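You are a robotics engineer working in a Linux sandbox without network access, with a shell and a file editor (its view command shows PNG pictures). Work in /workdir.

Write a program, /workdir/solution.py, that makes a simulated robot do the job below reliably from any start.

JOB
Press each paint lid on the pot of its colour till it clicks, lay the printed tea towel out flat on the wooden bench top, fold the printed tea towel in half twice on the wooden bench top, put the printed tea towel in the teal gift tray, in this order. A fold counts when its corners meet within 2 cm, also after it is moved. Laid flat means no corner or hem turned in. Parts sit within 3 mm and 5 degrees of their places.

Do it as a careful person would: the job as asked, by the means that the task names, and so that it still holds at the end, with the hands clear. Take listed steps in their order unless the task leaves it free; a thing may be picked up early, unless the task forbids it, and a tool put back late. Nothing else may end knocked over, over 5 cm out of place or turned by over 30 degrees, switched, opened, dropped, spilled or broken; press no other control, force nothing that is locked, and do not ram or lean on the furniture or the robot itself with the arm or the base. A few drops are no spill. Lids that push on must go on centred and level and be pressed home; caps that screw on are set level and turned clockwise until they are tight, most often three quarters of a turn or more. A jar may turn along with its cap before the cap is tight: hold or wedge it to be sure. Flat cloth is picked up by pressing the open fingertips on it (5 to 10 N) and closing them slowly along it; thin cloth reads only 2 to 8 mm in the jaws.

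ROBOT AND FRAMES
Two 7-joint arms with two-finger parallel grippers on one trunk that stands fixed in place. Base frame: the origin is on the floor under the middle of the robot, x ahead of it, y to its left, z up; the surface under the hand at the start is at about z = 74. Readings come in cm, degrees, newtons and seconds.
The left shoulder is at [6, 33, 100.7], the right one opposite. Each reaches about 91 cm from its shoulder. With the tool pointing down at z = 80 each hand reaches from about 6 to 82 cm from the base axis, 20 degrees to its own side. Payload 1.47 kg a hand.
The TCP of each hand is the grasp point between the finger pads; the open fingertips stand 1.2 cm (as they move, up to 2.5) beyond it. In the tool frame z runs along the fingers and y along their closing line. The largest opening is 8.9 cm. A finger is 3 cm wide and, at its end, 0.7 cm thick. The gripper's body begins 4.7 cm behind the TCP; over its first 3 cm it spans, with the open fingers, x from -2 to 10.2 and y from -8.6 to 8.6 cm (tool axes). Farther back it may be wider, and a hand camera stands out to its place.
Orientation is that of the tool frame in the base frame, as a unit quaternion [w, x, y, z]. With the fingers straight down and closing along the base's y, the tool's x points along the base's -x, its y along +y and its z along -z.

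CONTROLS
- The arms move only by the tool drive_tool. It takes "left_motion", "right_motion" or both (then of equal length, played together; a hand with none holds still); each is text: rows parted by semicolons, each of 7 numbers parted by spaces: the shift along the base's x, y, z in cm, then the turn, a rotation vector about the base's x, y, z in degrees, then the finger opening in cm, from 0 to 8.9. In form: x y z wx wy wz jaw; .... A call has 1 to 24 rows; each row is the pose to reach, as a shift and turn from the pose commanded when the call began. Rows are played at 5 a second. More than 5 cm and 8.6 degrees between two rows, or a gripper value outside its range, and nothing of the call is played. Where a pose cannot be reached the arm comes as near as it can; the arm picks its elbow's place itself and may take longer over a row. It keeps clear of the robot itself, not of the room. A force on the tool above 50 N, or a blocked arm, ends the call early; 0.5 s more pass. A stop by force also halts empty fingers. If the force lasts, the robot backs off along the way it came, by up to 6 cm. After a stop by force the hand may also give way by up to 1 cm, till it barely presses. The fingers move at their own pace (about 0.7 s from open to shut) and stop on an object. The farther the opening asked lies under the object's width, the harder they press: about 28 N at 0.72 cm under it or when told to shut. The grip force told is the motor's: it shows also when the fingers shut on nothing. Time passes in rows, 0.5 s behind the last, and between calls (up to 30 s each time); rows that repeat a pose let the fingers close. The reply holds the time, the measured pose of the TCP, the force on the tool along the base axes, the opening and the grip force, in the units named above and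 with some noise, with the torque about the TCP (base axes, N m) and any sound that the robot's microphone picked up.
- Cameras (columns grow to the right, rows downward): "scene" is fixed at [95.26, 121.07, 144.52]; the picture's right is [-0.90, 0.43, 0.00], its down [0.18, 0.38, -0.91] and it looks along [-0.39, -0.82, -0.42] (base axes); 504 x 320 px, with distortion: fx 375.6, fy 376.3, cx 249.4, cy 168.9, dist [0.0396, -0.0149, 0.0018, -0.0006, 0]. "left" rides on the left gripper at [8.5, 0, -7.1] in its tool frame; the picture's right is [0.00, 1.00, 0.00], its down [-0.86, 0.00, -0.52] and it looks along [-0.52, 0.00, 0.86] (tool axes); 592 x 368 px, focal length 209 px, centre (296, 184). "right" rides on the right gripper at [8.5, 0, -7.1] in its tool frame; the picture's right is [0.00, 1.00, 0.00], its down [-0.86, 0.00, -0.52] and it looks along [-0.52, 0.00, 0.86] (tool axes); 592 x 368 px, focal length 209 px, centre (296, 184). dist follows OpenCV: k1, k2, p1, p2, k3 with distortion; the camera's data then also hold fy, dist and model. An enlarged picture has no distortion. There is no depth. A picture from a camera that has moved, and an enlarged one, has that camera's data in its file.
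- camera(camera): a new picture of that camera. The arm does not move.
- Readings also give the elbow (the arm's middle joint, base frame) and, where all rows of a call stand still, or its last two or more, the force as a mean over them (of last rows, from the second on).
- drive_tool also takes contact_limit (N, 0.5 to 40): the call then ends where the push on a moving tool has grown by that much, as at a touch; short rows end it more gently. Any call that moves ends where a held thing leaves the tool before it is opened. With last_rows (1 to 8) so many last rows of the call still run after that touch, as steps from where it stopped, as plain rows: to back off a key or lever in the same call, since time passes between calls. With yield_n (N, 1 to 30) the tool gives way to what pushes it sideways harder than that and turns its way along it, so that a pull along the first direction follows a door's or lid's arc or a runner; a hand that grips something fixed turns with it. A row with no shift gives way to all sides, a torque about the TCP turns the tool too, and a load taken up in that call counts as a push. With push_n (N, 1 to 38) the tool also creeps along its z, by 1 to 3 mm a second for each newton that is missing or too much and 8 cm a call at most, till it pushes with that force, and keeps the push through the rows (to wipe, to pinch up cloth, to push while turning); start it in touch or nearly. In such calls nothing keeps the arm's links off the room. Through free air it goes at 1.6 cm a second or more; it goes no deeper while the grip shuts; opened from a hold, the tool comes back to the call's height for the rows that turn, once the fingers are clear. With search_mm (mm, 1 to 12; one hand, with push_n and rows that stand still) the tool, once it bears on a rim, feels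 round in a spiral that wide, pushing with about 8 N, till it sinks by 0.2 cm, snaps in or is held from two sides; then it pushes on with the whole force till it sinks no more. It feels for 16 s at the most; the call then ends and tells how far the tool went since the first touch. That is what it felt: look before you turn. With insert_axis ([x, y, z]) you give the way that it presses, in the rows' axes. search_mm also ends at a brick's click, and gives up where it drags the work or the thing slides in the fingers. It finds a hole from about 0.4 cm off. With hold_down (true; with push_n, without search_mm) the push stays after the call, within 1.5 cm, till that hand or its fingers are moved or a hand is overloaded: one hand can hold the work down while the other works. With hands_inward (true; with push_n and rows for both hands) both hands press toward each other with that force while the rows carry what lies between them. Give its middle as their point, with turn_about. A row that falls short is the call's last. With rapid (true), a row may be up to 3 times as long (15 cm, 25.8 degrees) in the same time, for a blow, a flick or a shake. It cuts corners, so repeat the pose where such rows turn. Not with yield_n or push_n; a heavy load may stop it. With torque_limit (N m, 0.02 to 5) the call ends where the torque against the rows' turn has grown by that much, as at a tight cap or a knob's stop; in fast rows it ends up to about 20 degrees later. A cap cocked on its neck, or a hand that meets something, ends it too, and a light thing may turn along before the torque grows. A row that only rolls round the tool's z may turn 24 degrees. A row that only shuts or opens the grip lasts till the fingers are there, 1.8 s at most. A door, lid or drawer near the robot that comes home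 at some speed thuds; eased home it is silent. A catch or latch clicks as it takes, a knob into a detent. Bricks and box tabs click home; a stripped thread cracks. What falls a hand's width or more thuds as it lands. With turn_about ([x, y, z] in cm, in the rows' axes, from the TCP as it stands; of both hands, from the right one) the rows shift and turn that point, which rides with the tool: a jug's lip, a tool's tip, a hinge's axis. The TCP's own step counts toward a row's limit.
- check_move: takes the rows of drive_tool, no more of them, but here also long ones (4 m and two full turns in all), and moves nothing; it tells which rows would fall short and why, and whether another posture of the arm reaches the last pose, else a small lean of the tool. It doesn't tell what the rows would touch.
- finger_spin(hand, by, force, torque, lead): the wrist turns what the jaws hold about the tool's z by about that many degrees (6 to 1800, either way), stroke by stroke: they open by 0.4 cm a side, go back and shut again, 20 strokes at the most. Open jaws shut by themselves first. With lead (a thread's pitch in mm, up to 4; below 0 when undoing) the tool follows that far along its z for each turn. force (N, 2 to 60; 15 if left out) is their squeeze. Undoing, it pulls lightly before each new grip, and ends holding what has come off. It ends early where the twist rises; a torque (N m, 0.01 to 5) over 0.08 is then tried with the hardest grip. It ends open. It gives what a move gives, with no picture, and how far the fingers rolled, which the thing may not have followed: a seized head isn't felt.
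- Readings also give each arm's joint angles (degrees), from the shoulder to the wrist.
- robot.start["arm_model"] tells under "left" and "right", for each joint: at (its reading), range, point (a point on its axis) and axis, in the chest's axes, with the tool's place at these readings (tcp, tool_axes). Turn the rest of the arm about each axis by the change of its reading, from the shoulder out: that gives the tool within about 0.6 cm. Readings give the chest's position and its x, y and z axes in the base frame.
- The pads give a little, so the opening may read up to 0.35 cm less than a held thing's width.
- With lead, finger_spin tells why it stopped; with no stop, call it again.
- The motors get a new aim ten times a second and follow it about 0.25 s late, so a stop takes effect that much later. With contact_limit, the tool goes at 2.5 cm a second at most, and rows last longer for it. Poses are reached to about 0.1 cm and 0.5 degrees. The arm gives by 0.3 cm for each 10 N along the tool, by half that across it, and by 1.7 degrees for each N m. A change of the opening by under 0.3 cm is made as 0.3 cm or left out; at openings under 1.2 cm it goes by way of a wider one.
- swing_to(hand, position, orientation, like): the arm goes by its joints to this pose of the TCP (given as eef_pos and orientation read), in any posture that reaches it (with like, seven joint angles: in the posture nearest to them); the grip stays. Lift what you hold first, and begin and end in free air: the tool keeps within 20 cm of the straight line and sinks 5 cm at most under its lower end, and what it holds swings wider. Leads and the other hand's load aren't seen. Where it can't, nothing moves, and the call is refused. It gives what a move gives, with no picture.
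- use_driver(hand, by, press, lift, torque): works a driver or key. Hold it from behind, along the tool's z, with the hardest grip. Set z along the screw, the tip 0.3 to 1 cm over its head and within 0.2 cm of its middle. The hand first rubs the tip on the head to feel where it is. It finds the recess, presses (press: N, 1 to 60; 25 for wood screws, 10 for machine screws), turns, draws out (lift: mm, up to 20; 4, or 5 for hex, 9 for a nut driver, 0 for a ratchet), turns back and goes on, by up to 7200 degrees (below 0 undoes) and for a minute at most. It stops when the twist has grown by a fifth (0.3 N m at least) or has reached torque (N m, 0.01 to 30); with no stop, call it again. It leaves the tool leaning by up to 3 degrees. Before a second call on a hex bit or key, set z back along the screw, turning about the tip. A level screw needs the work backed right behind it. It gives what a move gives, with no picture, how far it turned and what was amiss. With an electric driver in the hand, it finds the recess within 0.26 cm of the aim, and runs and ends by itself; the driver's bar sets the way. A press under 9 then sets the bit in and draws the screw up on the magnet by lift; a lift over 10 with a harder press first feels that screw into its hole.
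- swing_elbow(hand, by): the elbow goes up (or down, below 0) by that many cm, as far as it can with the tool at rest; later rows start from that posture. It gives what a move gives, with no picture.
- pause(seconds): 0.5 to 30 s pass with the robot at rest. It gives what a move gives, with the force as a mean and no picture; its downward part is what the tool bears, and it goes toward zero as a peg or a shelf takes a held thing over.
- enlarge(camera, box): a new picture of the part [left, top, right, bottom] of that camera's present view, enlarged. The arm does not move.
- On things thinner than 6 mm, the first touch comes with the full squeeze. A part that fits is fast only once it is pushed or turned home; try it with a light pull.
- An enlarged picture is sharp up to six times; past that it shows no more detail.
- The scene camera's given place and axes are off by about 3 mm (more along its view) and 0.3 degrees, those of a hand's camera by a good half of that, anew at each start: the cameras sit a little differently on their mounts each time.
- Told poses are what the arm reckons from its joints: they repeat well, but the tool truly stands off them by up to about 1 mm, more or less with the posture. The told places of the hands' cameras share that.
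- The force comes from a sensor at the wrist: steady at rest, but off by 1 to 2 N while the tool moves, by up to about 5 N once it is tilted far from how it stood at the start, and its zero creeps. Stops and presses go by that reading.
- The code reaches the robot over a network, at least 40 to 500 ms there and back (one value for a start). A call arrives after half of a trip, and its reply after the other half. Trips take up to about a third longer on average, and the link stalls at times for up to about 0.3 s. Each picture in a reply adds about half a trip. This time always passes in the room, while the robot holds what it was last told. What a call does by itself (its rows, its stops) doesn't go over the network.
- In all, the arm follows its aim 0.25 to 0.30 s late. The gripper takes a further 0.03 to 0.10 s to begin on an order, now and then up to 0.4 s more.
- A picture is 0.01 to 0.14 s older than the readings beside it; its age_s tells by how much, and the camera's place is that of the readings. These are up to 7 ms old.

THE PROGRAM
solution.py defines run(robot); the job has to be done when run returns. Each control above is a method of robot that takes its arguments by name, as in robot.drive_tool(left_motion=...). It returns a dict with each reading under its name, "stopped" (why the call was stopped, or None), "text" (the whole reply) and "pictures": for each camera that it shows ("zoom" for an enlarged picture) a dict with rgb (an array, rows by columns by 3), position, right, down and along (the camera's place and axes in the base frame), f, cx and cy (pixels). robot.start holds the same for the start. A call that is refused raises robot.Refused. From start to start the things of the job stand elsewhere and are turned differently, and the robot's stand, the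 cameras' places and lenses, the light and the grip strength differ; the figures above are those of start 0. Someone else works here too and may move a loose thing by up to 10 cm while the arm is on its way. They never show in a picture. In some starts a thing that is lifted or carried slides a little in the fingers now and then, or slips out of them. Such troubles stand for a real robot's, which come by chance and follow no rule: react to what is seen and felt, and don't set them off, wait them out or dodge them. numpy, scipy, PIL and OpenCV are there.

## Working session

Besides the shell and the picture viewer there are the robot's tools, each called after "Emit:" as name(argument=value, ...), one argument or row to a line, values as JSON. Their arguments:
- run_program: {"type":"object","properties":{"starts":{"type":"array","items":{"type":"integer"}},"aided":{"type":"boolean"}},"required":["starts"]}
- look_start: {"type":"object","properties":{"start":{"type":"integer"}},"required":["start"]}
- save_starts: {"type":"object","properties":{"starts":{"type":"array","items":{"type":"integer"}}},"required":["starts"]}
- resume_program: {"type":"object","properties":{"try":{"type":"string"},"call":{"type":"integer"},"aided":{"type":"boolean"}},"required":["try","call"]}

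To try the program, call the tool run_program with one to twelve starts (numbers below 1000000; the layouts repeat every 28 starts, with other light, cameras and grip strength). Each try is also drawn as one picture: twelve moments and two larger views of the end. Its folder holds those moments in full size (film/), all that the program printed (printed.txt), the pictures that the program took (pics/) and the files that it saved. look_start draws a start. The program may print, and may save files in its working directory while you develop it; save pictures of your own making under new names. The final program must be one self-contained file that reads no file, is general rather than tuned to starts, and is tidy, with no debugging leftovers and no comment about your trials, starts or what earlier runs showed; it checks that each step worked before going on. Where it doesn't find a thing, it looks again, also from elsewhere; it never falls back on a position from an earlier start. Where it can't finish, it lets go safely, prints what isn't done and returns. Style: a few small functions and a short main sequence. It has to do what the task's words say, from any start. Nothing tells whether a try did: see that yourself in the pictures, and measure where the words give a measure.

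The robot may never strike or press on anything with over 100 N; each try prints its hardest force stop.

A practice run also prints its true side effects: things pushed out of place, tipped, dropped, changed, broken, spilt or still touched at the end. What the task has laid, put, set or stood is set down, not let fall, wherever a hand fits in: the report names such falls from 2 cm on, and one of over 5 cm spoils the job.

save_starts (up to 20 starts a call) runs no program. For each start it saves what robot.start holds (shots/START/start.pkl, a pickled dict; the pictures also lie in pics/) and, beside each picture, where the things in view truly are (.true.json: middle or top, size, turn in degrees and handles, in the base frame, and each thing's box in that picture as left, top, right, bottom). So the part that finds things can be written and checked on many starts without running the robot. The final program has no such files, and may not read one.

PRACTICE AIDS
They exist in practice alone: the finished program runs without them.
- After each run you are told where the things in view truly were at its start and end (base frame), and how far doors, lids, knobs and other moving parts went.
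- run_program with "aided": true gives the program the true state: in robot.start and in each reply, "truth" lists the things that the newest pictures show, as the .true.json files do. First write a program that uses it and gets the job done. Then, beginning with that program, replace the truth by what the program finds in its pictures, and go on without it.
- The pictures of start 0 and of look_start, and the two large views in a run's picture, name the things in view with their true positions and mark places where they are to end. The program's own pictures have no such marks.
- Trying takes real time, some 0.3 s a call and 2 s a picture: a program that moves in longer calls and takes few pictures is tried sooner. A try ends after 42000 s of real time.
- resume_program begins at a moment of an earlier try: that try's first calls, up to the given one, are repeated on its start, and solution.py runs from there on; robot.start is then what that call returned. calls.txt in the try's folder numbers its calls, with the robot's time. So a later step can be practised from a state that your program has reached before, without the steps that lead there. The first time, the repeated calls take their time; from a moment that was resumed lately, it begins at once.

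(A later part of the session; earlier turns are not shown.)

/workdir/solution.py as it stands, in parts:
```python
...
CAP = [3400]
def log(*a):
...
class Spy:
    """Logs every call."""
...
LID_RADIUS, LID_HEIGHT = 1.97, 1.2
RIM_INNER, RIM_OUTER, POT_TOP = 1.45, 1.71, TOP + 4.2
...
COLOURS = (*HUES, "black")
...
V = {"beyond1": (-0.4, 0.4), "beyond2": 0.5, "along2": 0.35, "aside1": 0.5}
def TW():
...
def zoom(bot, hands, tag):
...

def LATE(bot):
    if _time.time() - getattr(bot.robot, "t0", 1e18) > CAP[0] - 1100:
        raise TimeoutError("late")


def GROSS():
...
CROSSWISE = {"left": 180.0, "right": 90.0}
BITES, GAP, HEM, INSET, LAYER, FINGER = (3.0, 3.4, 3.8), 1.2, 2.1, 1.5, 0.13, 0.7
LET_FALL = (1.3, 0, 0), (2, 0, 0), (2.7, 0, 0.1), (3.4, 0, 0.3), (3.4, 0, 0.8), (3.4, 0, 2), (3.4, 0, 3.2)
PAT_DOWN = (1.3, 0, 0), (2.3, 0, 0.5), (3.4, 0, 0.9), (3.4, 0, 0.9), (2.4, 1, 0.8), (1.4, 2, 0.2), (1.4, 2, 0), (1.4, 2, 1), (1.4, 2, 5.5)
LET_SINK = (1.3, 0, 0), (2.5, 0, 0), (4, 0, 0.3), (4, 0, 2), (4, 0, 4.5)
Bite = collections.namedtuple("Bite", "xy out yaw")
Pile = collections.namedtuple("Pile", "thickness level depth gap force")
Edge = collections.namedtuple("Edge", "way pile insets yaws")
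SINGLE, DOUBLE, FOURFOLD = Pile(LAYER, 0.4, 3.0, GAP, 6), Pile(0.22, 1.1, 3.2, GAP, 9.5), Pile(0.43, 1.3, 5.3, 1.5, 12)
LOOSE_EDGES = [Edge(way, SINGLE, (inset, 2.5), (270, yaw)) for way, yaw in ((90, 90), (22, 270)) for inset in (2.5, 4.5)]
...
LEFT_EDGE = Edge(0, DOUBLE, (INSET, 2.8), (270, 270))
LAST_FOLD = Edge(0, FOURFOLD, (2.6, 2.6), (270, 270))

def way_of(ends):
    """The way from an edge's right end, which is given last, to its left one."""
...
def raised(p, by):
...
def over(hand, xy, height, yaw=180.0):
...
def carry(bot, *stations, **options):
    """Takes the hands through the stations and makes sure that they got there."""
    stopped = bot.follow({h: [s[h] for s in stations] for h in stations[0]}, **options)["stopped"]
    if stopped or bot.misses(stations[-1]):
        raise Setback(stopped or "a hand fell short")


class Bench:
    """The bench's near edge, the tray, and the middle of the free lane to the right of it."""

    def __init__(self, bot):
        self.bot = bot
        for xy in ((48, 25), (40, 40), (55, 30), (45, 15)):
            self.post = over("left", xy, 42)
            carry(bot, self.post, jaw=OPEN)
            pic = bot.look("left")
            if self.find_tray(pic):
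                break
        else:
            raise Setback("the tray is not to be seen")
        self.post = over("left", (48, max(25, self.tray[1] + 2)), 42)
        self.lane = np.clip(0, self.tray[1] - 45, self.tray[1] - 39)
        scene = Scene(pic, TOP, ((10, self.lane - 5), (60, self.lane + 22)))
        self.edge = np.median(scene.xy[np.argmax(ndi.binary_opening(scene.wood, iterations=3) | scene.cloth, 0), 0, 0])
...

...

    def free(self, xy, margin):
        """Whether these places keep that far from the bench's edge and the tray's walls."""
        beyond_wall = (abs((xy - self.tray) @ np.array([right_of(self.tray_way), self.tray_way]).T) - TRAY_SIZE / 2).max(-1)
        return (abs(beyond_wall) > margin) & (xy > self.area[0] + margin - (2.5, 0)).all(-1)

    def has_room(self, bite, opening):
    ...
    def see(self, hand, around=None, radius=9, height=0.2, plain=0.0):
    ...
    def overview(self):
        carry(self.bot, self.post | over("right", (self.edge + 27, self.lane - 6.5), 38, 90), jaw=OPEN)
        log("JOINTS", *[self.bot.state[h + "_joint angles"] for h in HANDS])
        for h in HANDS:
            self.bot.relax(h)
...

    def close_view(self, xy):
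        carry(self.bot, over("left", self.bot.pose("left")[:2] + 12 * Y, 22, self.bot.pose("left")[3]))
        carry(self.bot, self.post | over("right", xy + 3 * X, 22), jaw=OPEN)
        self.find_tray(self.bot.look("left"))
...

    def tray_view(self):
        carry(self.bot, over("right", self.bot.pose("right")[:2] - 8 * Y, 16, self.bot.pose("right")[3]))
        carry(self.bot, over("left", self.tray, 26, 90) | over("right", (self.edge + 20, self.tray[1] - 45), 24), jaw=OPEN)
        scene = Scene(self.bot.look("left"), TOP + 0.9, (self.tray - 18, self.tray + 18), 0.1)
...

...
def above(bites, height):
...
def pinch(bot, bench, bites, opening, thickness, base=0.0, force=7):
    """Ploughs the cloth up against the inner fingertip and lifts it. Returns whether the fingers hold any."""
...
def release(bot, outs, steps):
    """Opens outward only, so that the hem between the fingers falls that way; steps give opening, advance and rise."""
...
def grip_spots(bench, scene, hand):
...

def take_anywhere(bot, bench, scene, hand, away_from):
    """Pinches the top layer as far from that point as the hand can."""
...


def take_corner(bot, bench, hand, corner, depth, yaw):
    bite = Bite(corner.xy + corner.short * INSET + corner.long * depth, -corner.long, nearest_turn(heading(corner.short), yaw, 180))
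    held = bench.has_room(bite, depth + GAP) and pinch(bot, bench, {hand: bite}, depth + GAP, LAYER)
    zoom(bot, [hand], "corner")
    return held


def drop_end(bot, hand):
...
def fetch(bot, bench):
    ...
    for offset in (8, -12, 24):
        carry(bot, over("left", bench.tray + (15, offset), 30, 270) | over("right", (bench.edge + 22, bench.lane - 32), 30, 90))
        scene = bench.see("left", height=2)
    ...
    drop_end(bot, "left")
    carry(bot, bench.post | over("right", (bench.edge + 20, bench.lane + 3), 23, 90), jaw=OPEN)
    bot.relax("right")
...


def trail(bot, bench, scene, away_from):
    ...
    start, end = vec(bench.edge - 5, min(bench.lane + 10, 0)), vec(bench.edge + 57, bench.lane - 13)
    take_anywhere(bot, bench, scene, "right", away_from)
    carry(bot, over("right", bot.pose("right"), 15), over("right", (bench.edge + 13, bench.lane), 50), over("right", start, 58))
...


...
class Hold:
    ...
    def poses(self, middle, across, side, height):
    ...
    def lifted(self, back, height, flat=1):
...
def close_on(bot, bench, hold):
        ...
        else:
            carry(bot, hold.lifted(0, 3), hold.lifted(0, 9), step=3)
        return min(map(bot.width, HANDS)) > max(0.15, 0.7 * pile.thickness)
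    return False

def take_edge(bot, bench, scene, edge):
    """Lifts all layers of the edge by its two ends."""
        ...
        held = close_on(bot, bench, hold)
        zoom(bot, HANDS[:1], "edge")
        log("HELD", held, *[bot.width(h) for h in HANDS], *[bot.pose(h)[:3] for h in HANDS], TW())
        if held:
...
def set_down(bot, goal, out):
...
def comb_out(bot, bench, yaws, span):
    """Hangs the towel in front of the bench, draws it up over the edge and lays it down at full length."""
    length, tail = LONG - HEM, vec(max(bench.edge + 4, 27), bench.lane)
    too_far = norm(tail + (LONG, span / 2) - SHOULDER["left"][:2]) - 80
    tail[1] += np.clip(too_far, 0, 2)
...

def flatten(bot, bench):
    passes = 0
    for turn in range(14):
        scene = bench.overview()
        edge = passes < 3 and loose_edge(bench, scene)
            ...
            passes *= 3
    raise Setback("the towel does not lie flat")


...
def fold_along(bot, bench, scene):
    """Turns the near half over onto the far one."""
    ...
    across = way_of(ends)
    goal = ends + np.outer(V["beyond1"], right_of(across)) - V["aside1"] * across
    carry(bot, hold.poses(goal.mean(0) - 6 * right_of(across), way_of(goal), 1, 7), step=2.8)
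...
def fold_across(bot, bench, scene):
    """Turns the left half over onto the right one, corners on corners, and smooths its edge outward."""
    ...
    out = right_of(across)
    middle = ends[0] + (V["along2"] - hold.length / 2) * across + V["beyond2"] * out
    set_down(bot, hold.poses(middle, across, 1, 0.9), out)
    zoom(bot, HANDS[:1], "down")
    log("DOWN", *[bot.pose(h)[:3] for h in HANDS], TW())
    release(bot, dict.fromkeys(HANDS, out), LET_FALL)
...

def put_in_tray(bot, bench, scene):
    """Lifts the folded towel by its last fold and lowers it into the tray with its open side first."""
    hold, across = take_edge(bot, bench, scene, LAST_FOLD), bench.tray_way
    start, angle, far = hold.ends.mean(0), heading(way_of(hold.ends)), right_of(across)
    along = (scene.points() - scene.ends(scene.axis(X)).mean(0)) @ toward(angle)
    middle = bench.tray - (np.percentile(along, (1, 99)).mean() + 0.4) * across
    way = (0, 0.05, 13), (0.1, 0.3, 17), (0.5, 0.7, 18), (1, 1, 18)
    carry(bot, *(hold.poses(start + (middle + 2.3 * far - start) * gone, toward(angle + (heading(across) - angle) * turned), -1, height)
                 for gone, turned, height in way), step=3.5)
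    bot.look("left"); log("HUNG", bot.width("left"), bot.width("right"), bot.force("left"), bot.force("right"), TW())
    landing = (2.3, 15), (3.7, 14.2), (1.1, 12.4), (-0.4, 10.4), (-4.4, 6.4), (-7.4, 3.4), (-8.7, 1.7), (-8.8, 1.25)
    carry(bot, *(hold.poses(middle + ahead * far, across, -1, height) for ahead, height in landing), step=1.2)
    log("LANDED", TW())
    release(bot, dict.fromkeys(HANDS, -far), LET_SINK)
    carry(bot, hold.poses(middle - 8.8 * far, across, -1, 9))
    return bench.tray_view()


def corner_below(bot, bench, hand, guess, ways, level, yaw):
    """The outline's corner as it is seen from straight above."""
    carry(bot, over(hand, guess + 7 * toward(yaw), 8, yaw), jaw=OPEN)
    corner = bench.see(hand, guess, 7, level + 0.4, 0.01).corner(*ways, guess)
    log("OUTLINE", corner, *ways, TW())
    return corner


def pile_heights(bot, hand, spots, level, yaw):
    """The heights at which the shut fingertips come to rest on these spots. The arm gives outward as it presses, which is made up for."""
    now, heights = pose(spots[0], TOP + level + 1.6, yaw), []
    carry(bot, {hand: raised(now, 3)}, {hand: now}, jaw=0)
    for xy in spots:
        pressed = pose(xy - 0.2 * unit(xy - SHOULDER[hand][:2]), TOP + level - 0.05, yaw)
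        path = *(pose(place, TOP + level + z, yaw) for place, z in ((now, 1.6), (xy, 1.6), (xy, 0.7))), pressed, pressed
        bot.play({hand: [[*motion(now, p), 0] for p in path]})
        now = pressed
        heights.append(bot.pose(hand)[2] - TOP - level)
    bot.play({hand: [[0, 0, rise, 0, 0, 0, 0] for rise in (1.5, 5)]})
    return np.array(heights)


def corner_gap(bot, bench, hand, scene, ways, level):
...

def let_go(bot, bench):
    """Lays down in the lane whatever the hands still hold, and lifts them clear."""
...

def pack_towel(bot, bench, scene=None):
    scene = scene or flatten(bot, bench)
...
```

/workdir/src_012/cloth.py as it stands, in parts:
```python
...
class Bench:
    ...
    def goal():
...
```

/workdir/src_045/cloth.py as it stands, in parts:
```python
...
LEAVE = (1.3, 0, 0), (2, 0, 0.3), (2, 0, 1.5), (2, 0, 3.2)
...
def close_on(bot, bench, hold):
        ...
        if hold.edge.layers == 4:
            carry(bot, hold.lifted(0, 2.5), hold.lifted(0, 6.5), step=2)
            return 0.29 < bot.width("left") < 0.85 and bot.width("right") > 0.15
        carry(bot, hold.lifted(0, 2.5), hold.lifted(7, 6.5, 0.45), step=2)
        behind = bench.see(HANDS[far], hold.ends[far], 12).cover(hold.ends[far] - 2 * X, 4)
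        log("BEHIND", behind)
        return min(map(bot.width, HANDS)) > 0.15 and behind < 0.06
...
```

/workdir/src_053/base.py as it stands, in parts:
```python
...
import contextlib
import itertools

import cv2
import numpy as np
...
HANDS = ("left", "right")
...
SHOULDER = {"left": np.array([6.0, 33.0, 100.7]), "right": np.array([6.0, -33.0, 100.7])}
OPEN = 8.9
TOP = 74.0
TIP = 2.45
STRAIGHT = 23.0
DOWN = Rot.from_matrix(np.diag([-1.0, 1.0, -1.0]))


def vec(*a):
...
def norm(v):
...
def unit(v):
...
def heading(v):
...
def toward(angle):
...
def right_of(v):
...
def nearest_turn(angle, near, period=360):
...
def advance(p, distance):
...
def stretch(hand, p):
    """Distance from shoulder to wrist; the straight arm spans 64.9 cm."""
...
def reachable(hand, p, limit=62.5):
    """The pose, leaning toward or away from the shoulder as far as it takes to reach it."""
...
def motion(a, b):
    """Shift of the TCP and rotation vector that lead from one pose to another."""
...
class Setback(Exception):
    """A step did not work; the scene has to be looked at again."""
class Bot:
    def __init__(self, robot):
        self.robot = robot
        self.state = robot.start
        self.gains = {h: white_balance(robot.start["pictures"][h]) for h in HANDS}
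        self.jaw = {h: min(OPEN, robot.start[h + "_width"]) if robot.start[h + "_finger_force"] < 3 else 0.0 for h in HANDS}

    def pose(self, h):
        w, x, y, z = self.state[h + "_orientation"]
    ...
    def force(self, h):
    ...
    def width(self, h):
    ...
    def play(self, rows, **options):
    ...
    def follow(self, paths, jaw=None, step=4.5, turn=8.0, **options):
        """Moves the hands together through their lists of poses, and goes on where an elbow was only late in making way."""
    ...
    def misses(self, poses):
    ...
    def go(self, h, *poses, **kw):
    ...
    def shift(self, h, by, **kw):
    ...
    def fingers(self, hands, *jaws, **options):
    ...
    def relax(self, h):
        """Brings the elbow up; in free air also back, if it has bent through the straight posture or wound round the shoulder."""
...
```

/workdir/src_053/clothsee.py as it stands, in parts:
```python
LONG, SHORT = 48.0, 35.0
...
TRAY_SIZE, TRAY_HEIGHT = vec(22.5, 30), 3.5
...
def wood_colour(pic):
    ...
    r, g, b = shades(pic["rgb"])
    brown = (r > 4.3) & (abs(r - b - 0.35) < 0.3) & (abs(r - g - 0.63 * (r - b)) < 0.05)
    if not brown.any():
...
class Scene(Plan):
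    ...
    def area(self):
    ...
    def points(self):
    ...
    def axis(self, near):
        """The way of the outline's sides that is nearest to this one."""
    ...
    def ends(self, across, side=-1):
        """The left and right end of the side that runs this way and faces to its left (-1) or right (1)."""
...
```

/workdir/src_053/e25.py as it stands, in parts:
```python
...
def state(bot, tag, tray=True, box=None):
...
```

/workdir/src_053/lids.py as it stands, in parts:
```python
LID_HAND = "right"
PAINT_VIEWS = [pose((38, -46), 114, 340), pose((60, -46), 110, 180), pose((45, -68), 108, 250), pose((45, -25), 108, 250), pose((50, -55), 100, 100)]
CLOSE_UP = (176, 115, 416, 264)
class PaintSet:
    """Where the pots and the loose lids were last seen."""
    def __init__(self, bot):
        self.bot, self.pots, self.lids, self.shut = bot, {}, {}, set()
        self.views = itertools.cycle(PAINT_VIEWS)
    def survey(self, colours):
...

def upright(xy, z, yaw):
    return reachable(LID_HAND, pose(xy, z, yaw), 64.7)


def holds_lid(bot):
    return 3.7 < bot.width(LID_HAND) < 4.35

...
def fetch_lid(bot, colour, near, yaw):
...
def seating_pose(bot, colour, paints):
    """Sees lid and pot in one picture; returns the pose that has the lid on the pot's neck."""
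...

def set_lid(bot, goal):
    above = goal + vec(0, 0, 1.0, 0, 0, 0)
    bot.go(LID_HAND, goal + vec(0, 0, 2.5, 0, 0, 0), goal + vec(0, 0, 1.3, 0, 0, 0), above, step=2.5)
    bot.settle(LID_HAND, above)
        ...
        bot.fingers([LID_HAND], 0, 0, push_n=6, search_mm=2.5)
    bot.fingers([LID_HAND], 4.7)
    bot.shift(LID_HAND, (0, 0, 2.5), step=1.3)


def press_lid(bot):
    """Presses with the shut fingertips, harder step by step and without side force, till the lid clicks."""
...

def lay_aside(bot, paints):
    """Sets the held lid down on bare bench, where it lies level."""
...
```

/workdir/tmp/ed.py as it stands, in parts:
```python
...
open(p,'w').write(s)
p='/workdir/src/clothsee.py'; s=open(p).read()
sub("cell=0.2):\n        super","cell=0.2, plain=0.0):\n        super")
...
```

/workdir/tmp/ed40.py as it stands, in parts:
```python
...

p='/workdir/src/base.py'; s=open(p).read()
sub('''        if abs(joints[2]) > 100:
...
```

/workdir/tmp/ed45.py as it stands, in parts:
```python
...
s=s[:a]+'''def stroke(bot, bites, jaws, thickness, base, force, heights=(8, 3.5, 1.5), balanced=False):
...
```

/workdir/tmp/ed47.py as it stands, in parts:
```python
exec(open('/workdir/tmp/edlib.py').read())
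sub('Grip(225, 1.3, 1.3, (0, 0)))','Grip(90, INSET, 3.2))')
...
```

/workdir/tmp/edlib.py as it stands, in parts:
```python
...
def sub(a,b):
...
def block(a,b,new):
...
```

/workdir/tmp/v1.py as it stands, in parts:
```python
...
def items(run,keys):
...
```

```bash
cd /workdir; cat > tmp/ed54.py <<'E'
exec(open('/workdir/tmp/edlib.py').read())
sub("LET_SINK = (1.3, 0, 0), (2.5, 0, 0), (4, 0, 0.3), (4, 0, 2), (4, 0, 4.5)","LEAVE = (1.3, 0, 0), (2, 0, 0), (2.5, 0, 0.3), (2.5, 0, 1.5), (2.5, 0, 3.2)\nPROBES = 4.5, 2.2, 1.8, 1.4, 1.0, 0.6")
sub("Pile(0.43, 1.3, 5.3, 1.5, 12)","Pile(0.43, 1.1, 2.8, GAP, 13.5)")
sub("FOURFOLD, (2.6, 2.6)","FOURFOLD, (3.0, 3.0)")
sub('''    stopped = bot.follow({h: [s[h] for s in stations]''','''    if any(p[2] < TOP + 15 and norm(p[4:]) > 42 for station in stations for p in station.values()):
        raise Setback("a place is out of reach")
    stopped = bot.follow({h: [s[h] for s in stations]''')
sub('''class Bench:''','''def visit(bot, station, **options):
    """Takes empty hands as near as they get to a place to look from, if need be in a fresh posture."""
    for _ in range(2):
        if bot.follow({h: [p] for h, p in station.items()}, **options)["stopped"] or not bot.misses(station):
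            return
        for h in station:
            bot.relax(h)


class Bench:''')
sub('''            carry(bot, self.post, jaw=OPEN)''','''            visit(bot, self.post, jaw=OPEN)''')
sub('''        carry(self.bot, self.post | over("right", (self.edge + 27, self.lane - 6.5), 38, 90), jaw=OPEN)
        log("JOINTS", *[self.bot.state[h + "_joint angles"] for h in HANDS])
''','''        visit(self.bot, self.post | over("right", (self.edge + 27, self.lane - 6.5), 38, 90), jaw=OPEN)
''')
sub('''        carry(self.bot, over("left", self.bot.pose("left")[:2] + 12 * Y''','''        visit(self.bot, over("left", self.bot.pose("left")[:2] + 12 * Y''')
sub('''        carry(self.bot, self.post | over("right", xy + 3 * X''','''        visit(self.bot, self.post | over("right", xy + 3 * X''')
sub('''        carry(self.bot, over("right", self.bot.pose("right")[:2] - 8 * Y''','''        visit(self.bot, over("right", self.bot.pose("right")[:2] - 8 * Y''')
sub('''        carry(self.bot, over("left", self.tray, 26, 90)''','''        visit(self.bot, over("left", self.tray, 26, 90)''')
sub('''        carry(bot, over("left", bench.tray + (15, offset), 30, 270)''','''        visit(bot, over("left", bench.tray + (15, offset), 30, 270)''')
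sub('''    carry(bot, bench.post | over("right", (bench.edge + 20, bench.lane + 3), 23, 90), jaw=OPEN)''','''    visit(bot, bench.post | over("right", (bench.edge + 20, bench.lane + 3), 23, 90), jaw=OPEN)''')
block("def take_anywhere(","def take_corner(",'''def take_at(bot, bench, hand, spot, across, outward):
    yaw = heading(spot - SHOULDER[hand][:2]) + 180
    if stretch(hand, pose(spot, TOP + 3)) < 63.8:
        yaw = nearest_turn(heading(across) + 90, 180, 180)
    out = toward(nearest_turn(yaw + 90, heading(outward), 180))
    for opening, *touch in ((4.0, 0, 0.3, 7), (6.0, 0.25, 0, 12)):
        if pinch(bot, bench, {hand: Bite(spot - out * opening / 2, out, yaw)}, opening, *touch):
            return
    raise Setback("the fingers did not get the towel")


def take_anywhere(bot, bench, scene, hand, away_from, spare_tries=0):
    """Pinches the top layer as far from that point as the hand can, and tries elsewhere if more than one comes up."""
    spots = grip_spots(bench, scene, hand)
    if not len(spots):
        raise Setback("the towel is out of reach")
    for spare in range(spare_tries, -1, -1):
        spot = spots[np.argmax(norm(spots - away_from))]
        spots = spots[norm(spots - spot) > 5]
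        take_at(bot, bench, hand, spot, spot - away_from, spot - scene.points().mean(0))
        log("PINCHED", hand, bot.width(hand))
        if bot.width(hand) < 2 * LAYER or not spare or not len(spots):
            return
        drop_end(bot, hand)


''')
sub('''take_anywhere(bot, bench, scene, "right", away_from)''','''take_anywhere(bot, bench, scene, "right", away_from, 2)''')
sub('''    zoom(bot, [hand], "corner")
''','')
sub('''    held = bench.has_room(bite, depth + GAP) and pinch(bot, bench, {hand: bite}, depth + GAP, LAYER)
    return held''','''    return bench.has_room(bite, depth + GAP) and pinch(bot, bench, {hand: bite}, depth + GAP, LAYER)''')
sub('''            carry(bot, hold.lifted(0, 3), hold.lifted(0, 9), step=3)
        return min(map(bot.width, HANDS)) > max(0.15, 0.7 * pile.thickness)
''','''            carry(bot, hold.lifted(0, 2.5), hold.lifted(0, 6.5), step=2)
            if not 0.29 < bot.width("left") < 0.85:
                return False
        return min(map(bot.width, HANDS)) > 0.15
''')
sub('''        zoom(bot, HANDS[:1], "edge")
''','')
sub('''    zoom(bot, HANDS[:1], "down")
''','')
sub('''vec(max(bench.edge + 4, 27), bench.lane)
    too_far''','''vec(max(bench.edge + 4, 27), bench.lane + max(0, 31 - span) / 2)
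    too_far''')
sub('''    for turn in range(14):
''','''    for turn in range(25):
''')
sub('''        LATE(bot)
''','''        LATE(bot)
        if bot.time_left() < 0:
            break
''')
sub('''    raise Setback("the towel does not lie flat")
''','')
sub('''def flatten(bot, bench):
''','''def flatten(bot, bench):
    """Returns the view of the flat towel, if it comes to that."""
''')
sub('''    goal = ends + np.outer(V["beyond1"], right_of(across)) - V["aside1"] * across''','''    goal = ends + np.outer((-0.2, 0.5), right_of(across)) - 0.5 * across''')
sub('''    GROSS()
''','')
sub('''(V["along2"] - hold.length / 2) * across + V["beyond2"] * out''','''(0.25 - hold.length / 2) * across + 0.4 * out''')
block("def put_in_tray(","def let_go(",'''def put_in_tray(bot, bench, scene):
    """Lifts the folded towel by its last fold and draws it into the tray over the far wall."""
    hold, across = take_edge(bot, bench, scene, LAST_FOLD), bench.tray_way
    start, angle, far = hold.ends.mean(0), heading(way_of(hold.ends)), right_of(across)
    along = (scene.points() - scene.ends(scene.axis(X)).mean(0)) @ toward(angle)
    middle = bench.tray - (np.percentile(along, (1, 99)).mean() + 0.4) * across
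    way = (0, 0, 11), (0, 0.05, 17), (0.1, 0.3, 21), (0.5, 0.7, 22), (1, 1, 22)
    carry(bot, *(hold.poses(start + (middle + 11.5 * far - start) * gone, toward(angle + (heading(across) - angle) * turned), -1, height)
                 for gone, turned, height in way), step=3.5)
    log("HUNG", bot.width("left"), bot.width("right"), bot.force("left"), bot.force("right"), TW())
    descent = (11.5, 17.5), (6, 16), (1.5, 12.5), (-2.3, 8), (-5.3, 5.5)
    carry(bot, *(hold.poses(middle + ahead * far, across, -1, height) for ahead, height in descent), step=2)
    set_down(bot, hold.poses(middle - 9.6 * far, across, -1, 1.1), -far)
    release(bot, dict.fromkeys(HANDS, -far), LEAVE)
    carry(bot, *(hold.poses(middle - 9.6 * far, across, -1, height) for height in (5, 10)))
    return bench.tray_view()


def corner_below(bot, bench, hand, guess, ways, level, yaw):
    """The outline's corner as it is seen from straight above."""
    carry(bot, over(hand, guess + 7 * toward(yaw), 8, yaw), jaw=OPEN)
    corner = bench.see(hand, guess, 7, level + 0.4, 0.01).corner(*ways, guess)
    log("OUTLINE", corner, *ways, TW())
    return corner


def pile_heights(bot, hand, spots, level, yaw):
    """The heights at which the shut fingertips rest on these spots, up to the first one that lacks a layer.

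    The arm gives outward as it presses, which is made up for."""
    now, heights = pose(spots[0], TOP + level + 3.5, yaw), []
    carry(bot, {hand: raised(now, 2)}, jaw=0)
    carry(bot, {hand: now})
    for xy in spots:
        pressed = pose(xy - 0.2 * unit(xy - SHOULDER[hand][:2]), TOP + level - 0.05, yaw)
        hop = (now, 3.5), (now, 3.5), (xy, 3.5), (xy, 1.6), (xy, 0.7)
        path = *(pose(place, TOP + level + z, yaw) for place, z in hop[0 if heights else 3:]), pressed, pressed
        stopped, now = bot.play({hand: [[*motion(now, p), 0] for p in path]})["stopped"], pressed
        if stopped:
            raise Setback(stopped)
        heights.append(bot.pose(hand)[2] - TOP - level)
        if heights[-1] < max(heights[:2]) - HALF_LAYER:
            break
    bot.play({hand: [[0, 0, rise, 0, 0, 0, 0] for rise in (2, 5.5)]})
    return heights


def inner_edge(bot, bench, hand, start, out, level, yaw):
    """How far short of the outline the shortest layer ends, and how high the pile is where its hems lie on one another."""
    insets = [inset for inset in PROBES if bench.free(start + (FINGER - inset) * out, 1.9)]
    if len(insets) < 3:
        raise Setback("the corners lie against a wall")
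    heights = pile_heights(bot, hand, start + np.outer(FINGER - vec(*insets), out), level, yaw)
    log("PROBES", out, np.round(heights, 3).tolist(), TW())
    full = max(heights[:2])
    profile = [*zip(heights, insets), (full - 2 * HALF_LAYER, insets[-1] - 0.4)]
    low = next(i for i, (height, _) in enumerate(profile) if height < full - HALF_LAYER)
    return np.interp(full - HALF_LAYER, *zip(profile[low], profile[low - 1])) if low else insets[0], max(heights)


def corner_gap(bot, bench, hand, scene, hem, level):
    """How far apart the four corners lie: the outline shows the outermost ones, and the pile gets thinner where the innermost one ends."""
    ways = np.array([right_of(hem), hem])
    yaws = [nearest_turn(heading(way) + 90, 135, 180) for way in ways]
    corner, gaps, rims = corner_below(bot, bench, hand, scene.corner(*ways), ways, level, yaws[0]), np.zeros(2), np.zeros(2)
    for i in range(2):
        gaps[i], rims[i] = inner_edge(bot, bench, hand, corner - 1.8 * ways[1 - i], ways[i], level, yaws[i])
        if norm(gaps) > tolerance(bot):
            return norm(gaps)
    excess = rims.mean() - pile_heights(bot, hand, [scene.points().mean(0)], level, yaws[1])[0]
    moved = ways @ (corner_below(bot, bench, hand, corner, ways, level, yaws[1]) - corner)
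    log("GAUGE", gaps, excess, moved, norm(gaps + (moved - 0.3).clip(0)), TW())
    return max(norm(gaps + (moved - 0.3).clip(0)), 0 if 0.05 < excess < 0.16 else 3)


def tolerance(bot):
    """The gap between the corners that is let pass: wider as the time for another go runs out."""
    return np.interp(bot.time_left(), (0, 2500, 4000, 9000), (50, 3.2, 2.4, 1.95))


def checked(bot, gap):
    if gap > tolerance(bot):
        raise Setback("the corners lie about %.1f cm apart" % gap)
    return gap


def neat(bot, scene, layers):
    """Passes the view on if the pile shows its share of the towel's area and of its print."""
    log("NEAT", layers, len(scene.hearts), scene.area())
    if len(scene.hearts) < 16 // layers or not 0.93 < scene.area() * layers / (LONG * SHORT) < 1.17:
        checked(bot, 4)
    return scene


''')
sub("BITES, GAP, HEM, INSET, LAYER, FINGER = (3.0, 3.4, 3.8), 1.2, 2.1, 1.5, 0.13, 0.7","BITES, GAP, HEM, INSET, FINGER = (3.0, 3.4, 3.8), 1.2, 2.1, 1.5, 0.7\nLAYER, HALF_LAYER, TRAY_FLOOR = 0.13, 0.05, 0.4")
block("def pack_towel(",None,'''def fold_and_pack(bot, bench, scene):
    """Returns how far apart the corners lay on the bench or lie in the tray, whichever is more."""
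    scene = neat(bot, fold_along(bot, bench, scene), 2)
    scene = neat(bot, fold_across(bot, bench, scene), 4)
    log("JUDGE", TW())
    gap = checked(bot, corner_gap(bot, bench, "right", scene, scene.axis(X), 0))
    log("JUDGED", TW())
    scene = neat(bot, put_in_tray(bot, bench, scene), 4)
    if not bench.holds(scene):
        checked(bot, 10)
    return max(gap, checked(bot, corner_gap(bot, bench, "left", scene, scene.axis(Y), TRAY_FLOOR)))


def pack_towel(bot, bench):
    """Begins anew with the flat towel till the corners meet in the tray. Returns how far apart they lie, if it came to that."""
    while bot.time_left() > 0 and (scene := flatten(bot, bench)):
        try:
            return fold_and_pack(bot, bench, scene)
        except Setback as trouble:
            log("SETBACK", trouble, [f.name for f in _tb.extract_tb(trouble.__traceback__)][1:], TW())
            print("Folding anew:", trouble)
            let_go(bot, bench)
''')
sub('''    def free(self, xy, margin):
        """Whether these places keep that far from the bench's edge and the tray's walls."""
        beyond_wall = (abs((xy - self.tray) @ np.array([right_of(self.tray_way), self.tray_way]).T) - TRAY_SIZE / 2).max(-1)
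        return (abs(beyond_wall) > margin) & (xy > self.area[0] + margin - (2.5, 0)).all(-1)
''','''    def beyond_wall(self, xy):
        return (abs((xy - self.tray) @ np.array([right_of(self.tray_way), self.tray_way]).T) - TRAY_SIZE / 2).max(-1)

    def holds(self, scene):
        """Whether the towel lies within the tray's walls."""
        return np.percentile(self.beyond_wall(scene.points()), 99) < 0.5

    def free(self, xy, margin):
        """Whether these places keep that far from the bench's edge and the tray's walls."""
        return (abs(self.beyond_wall(xy)) > margin) & (xy > self.area[0] + margin - (2.5, 0)).all(-1)
''')
open(p,'w').write(s)

p='/workdir/src/clothsee.py'; s=open(p).read()
sub("(abs(r - b - 0.35) < 0.3)","(abs(r - b - 0.45) < 0.22)")
open(p,'w').write(s)

p='/workdir/src/base.py'; s=open(p).read()
sub("import itertools\n","import itertools\nimport time\n")
sub("STRAIGHT = 23.0\n","STRAIGHT = 23.0\nPATIENCE_S = 38000\n")
sub('''        self.state = robot.start
''','''        self.state = robot.start
        self.deadline = time.monotonic() + PATIENCE_S
''')
sub('''    def pose(self, h):''','''    def time_left(self):
        return self.deadline - time.monotonic()

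    def pose(self, h):''')
open(p,'w').write(s)

p='/workdir/src/lids.py'; s=open(p).read()
sub("pose((50, -55), 100, 100)]","pose((50, -55), 100, 100),\n               pose((45, -5), 108, 250)]")
sub('''def upright(xy, z, yaw):
    return reachable(LID_HAND, pose(xy, z, yaw), 64.7)


def holds_lid(bot):
    return 3.7 < bot.width(LID_HAND) < 4.35''','''def upright(xy, z, yaw, hand=LID_HAND):
    return reachable(hand, pose(xy, z, yaw), 64.7)


def holds_lid(bot):
    return 3.7 < bot.width(LID_HAND) < 4.35''')
sub('''def set_lid(bot, goal):
''','''def set_lid(bot, goal):
    """Leaves the lid on the pot if it sinks over the neck, which it cannot do upside down. Returns whether it did."""
''')
sub('''    bot.fingers([LID_HAND], 4.7)
    bot.shift(LID_HAND, (0, 0, 2.5), step=1.3)
''','''    seated = bot.pose(LID_HAND)[2] < goal[2] + 0.55 or not holds_lid(bot)
    log("SEATED", seated, bot.pose(LID_HAND) - goal)
    if seated:
        bot.fingers([LID_HAND], 4.7)
    bot.shift(LID_HAND, (0, 0, 2.5), step=1.3)
    return seated
''')
block("def lay_aside(",None,'''def lay_aside(bot, bench, hand):
    """Sets the held lid down on bare bench, where it lies level. Returns where."""
    spot = vec(bench.edge + 20, bench.lane + 3, TOP + LID_HEIGHT)
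    bot.go(hand, upright(spot, POT_TOP + 5, 180, hand))
    bot.go(hand, upright(spot, TOP, 180, hand), step=0.45, contact_limit=5)
    bot.fingers([hand], 4.5, 5.4)
    bot.shift(hand, (0, 0, 8))
    return spot


def turn_lid_over(bot, bench):
    """The left hand takes the lid face to face, and so sets it down the other way up. Returns where."""
    giver, taker = pose((48, 0), TOP + 20, 270, (0, 90)), pose((48, -0.7), TOP + 20, 180, (0, -90))
    bot.shift("right", (0, 0, 8))
    bot.follow({"right": [giver], "left": [advance(taker, -10)]}, jaw={"left": 5.4})
    if holds_lid(bot) and not bot.misses({"right": giver}):
        bot.go("left", taker, step=2)
        bot.fingers(["left"], 0)
        bot.fingers(["right"], 5.4)
    bot.go("right", advance(giver, -12), pose((45, -50), TOP + 24))
    spot = lay_aside(bot, bench, "left")
    visit(bot, bench.post)
    for h in HANDS:
        bot.relax(h)
    return spot


def shut_pot(bot, bench, paints, colour, yaw):
    if not (colour in paints.pots and colour in paints.lids or paints.survey([colour])):
        raise Setback("lid or pot not found")
    fetch_lid(bot, colour, paints.lids[colour], yaw)
    if set_lid(bot, seating_pose(bot, colour, paints)):
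        paints.lids[colour] = vec(*paints.pots[colour], POT_TOP)
        return press_lid(bot)
    paints.lids[colour] = turn_lid_over(bot, bench)


def shut_pots(bot, bench):
    """Returns the colours whose pots are still open."""
    paints, unshut = PaintSet(bot), set(COLOURS)
    paints.survey(COLOURS)
    for colour in sorted(COLOURS, key=lambda c: paints.pots.get(c, [99])[0]):
        for yaw in (180, 180, 260, 100, 220, 140) * 2:
            try:
                if shut_pot(bot, bench, paints, colour, yaw):
                    unshut.remove(colour)
                    break
            except Setback as trouble:
                log("SETBACK", colour, trouble)
                paints.lids.pop(colour, None)
                if holds_lid(bot):
                    paints.lids[colour] = lay_aside(bot, bench, LID_HAND)
    return unshut
''')
sub("self.bot, self.pots, self.lids, self.shut = bot, {}, {}, set()","self.bot, self.pots, self.lids = bot, {}, {}")
open(p,'w').write(s)
E
python tmp/ed54.py
cat > src/e31.py <<'E'


_set_lid, _count = set_lid, [0]


def set_lid(bot, goal):
    _count[0] += 1
    if _count[0] == 1 + START % 4:
        log("FORCED FLIP")
        return False
    return _set_lid(bot, goal)


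def run(robot):
    try:
        CAP[0] = 1500
        bot = Bot(Spy(robot))
        bench = Bench(bot)
        log("BENCH", bench.edge, bench.lane)
        log("LIDS", shut_pots(bot, bench), _time.time() - bot.robot.t0)
        bench.overview()
    except Exception:
        log(_tb.format_exc())
E
sh tools/mk.sh e31; python -m pyflakes solution.py 2>&1 | head; python -c "exec(open('solution.py').read())"
```

```text
python3.13: No module named pyflakes
```

```bash
cd /workdir; cat > tmp/ed55.py <<'E'
exec(open('/workdir/tmp/edlib.py').read())
p='/workdir/src/lids.py'; s=open(p).read()
block('''    bot.follow({"right": [giver]''','def shut_pot(','''    try:
        carry(bot, {"right": giver, "left": advance(taker, -10)}, jaw={"left": 5.4})
        carry(bot, {"left": taker}, step=2)
        bot.fingers(["left"], 0)
        bot.fingers(["right"], 5.4)
        bot.go("right", advance(giver, -12), pose((45, -50), TOP + 24))
        return lay_aside(bot, bench, "left")
    finally:
        visit(bot, bench.post)
        for h in HANDS:
            bot.relax(h)


''')
open(p,'w').write(s)
E
python tmp/ed55.py; sh tools/mk.sh e31; python -c "exec(open('solution.py').read())"
```

```text
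(no output)
```

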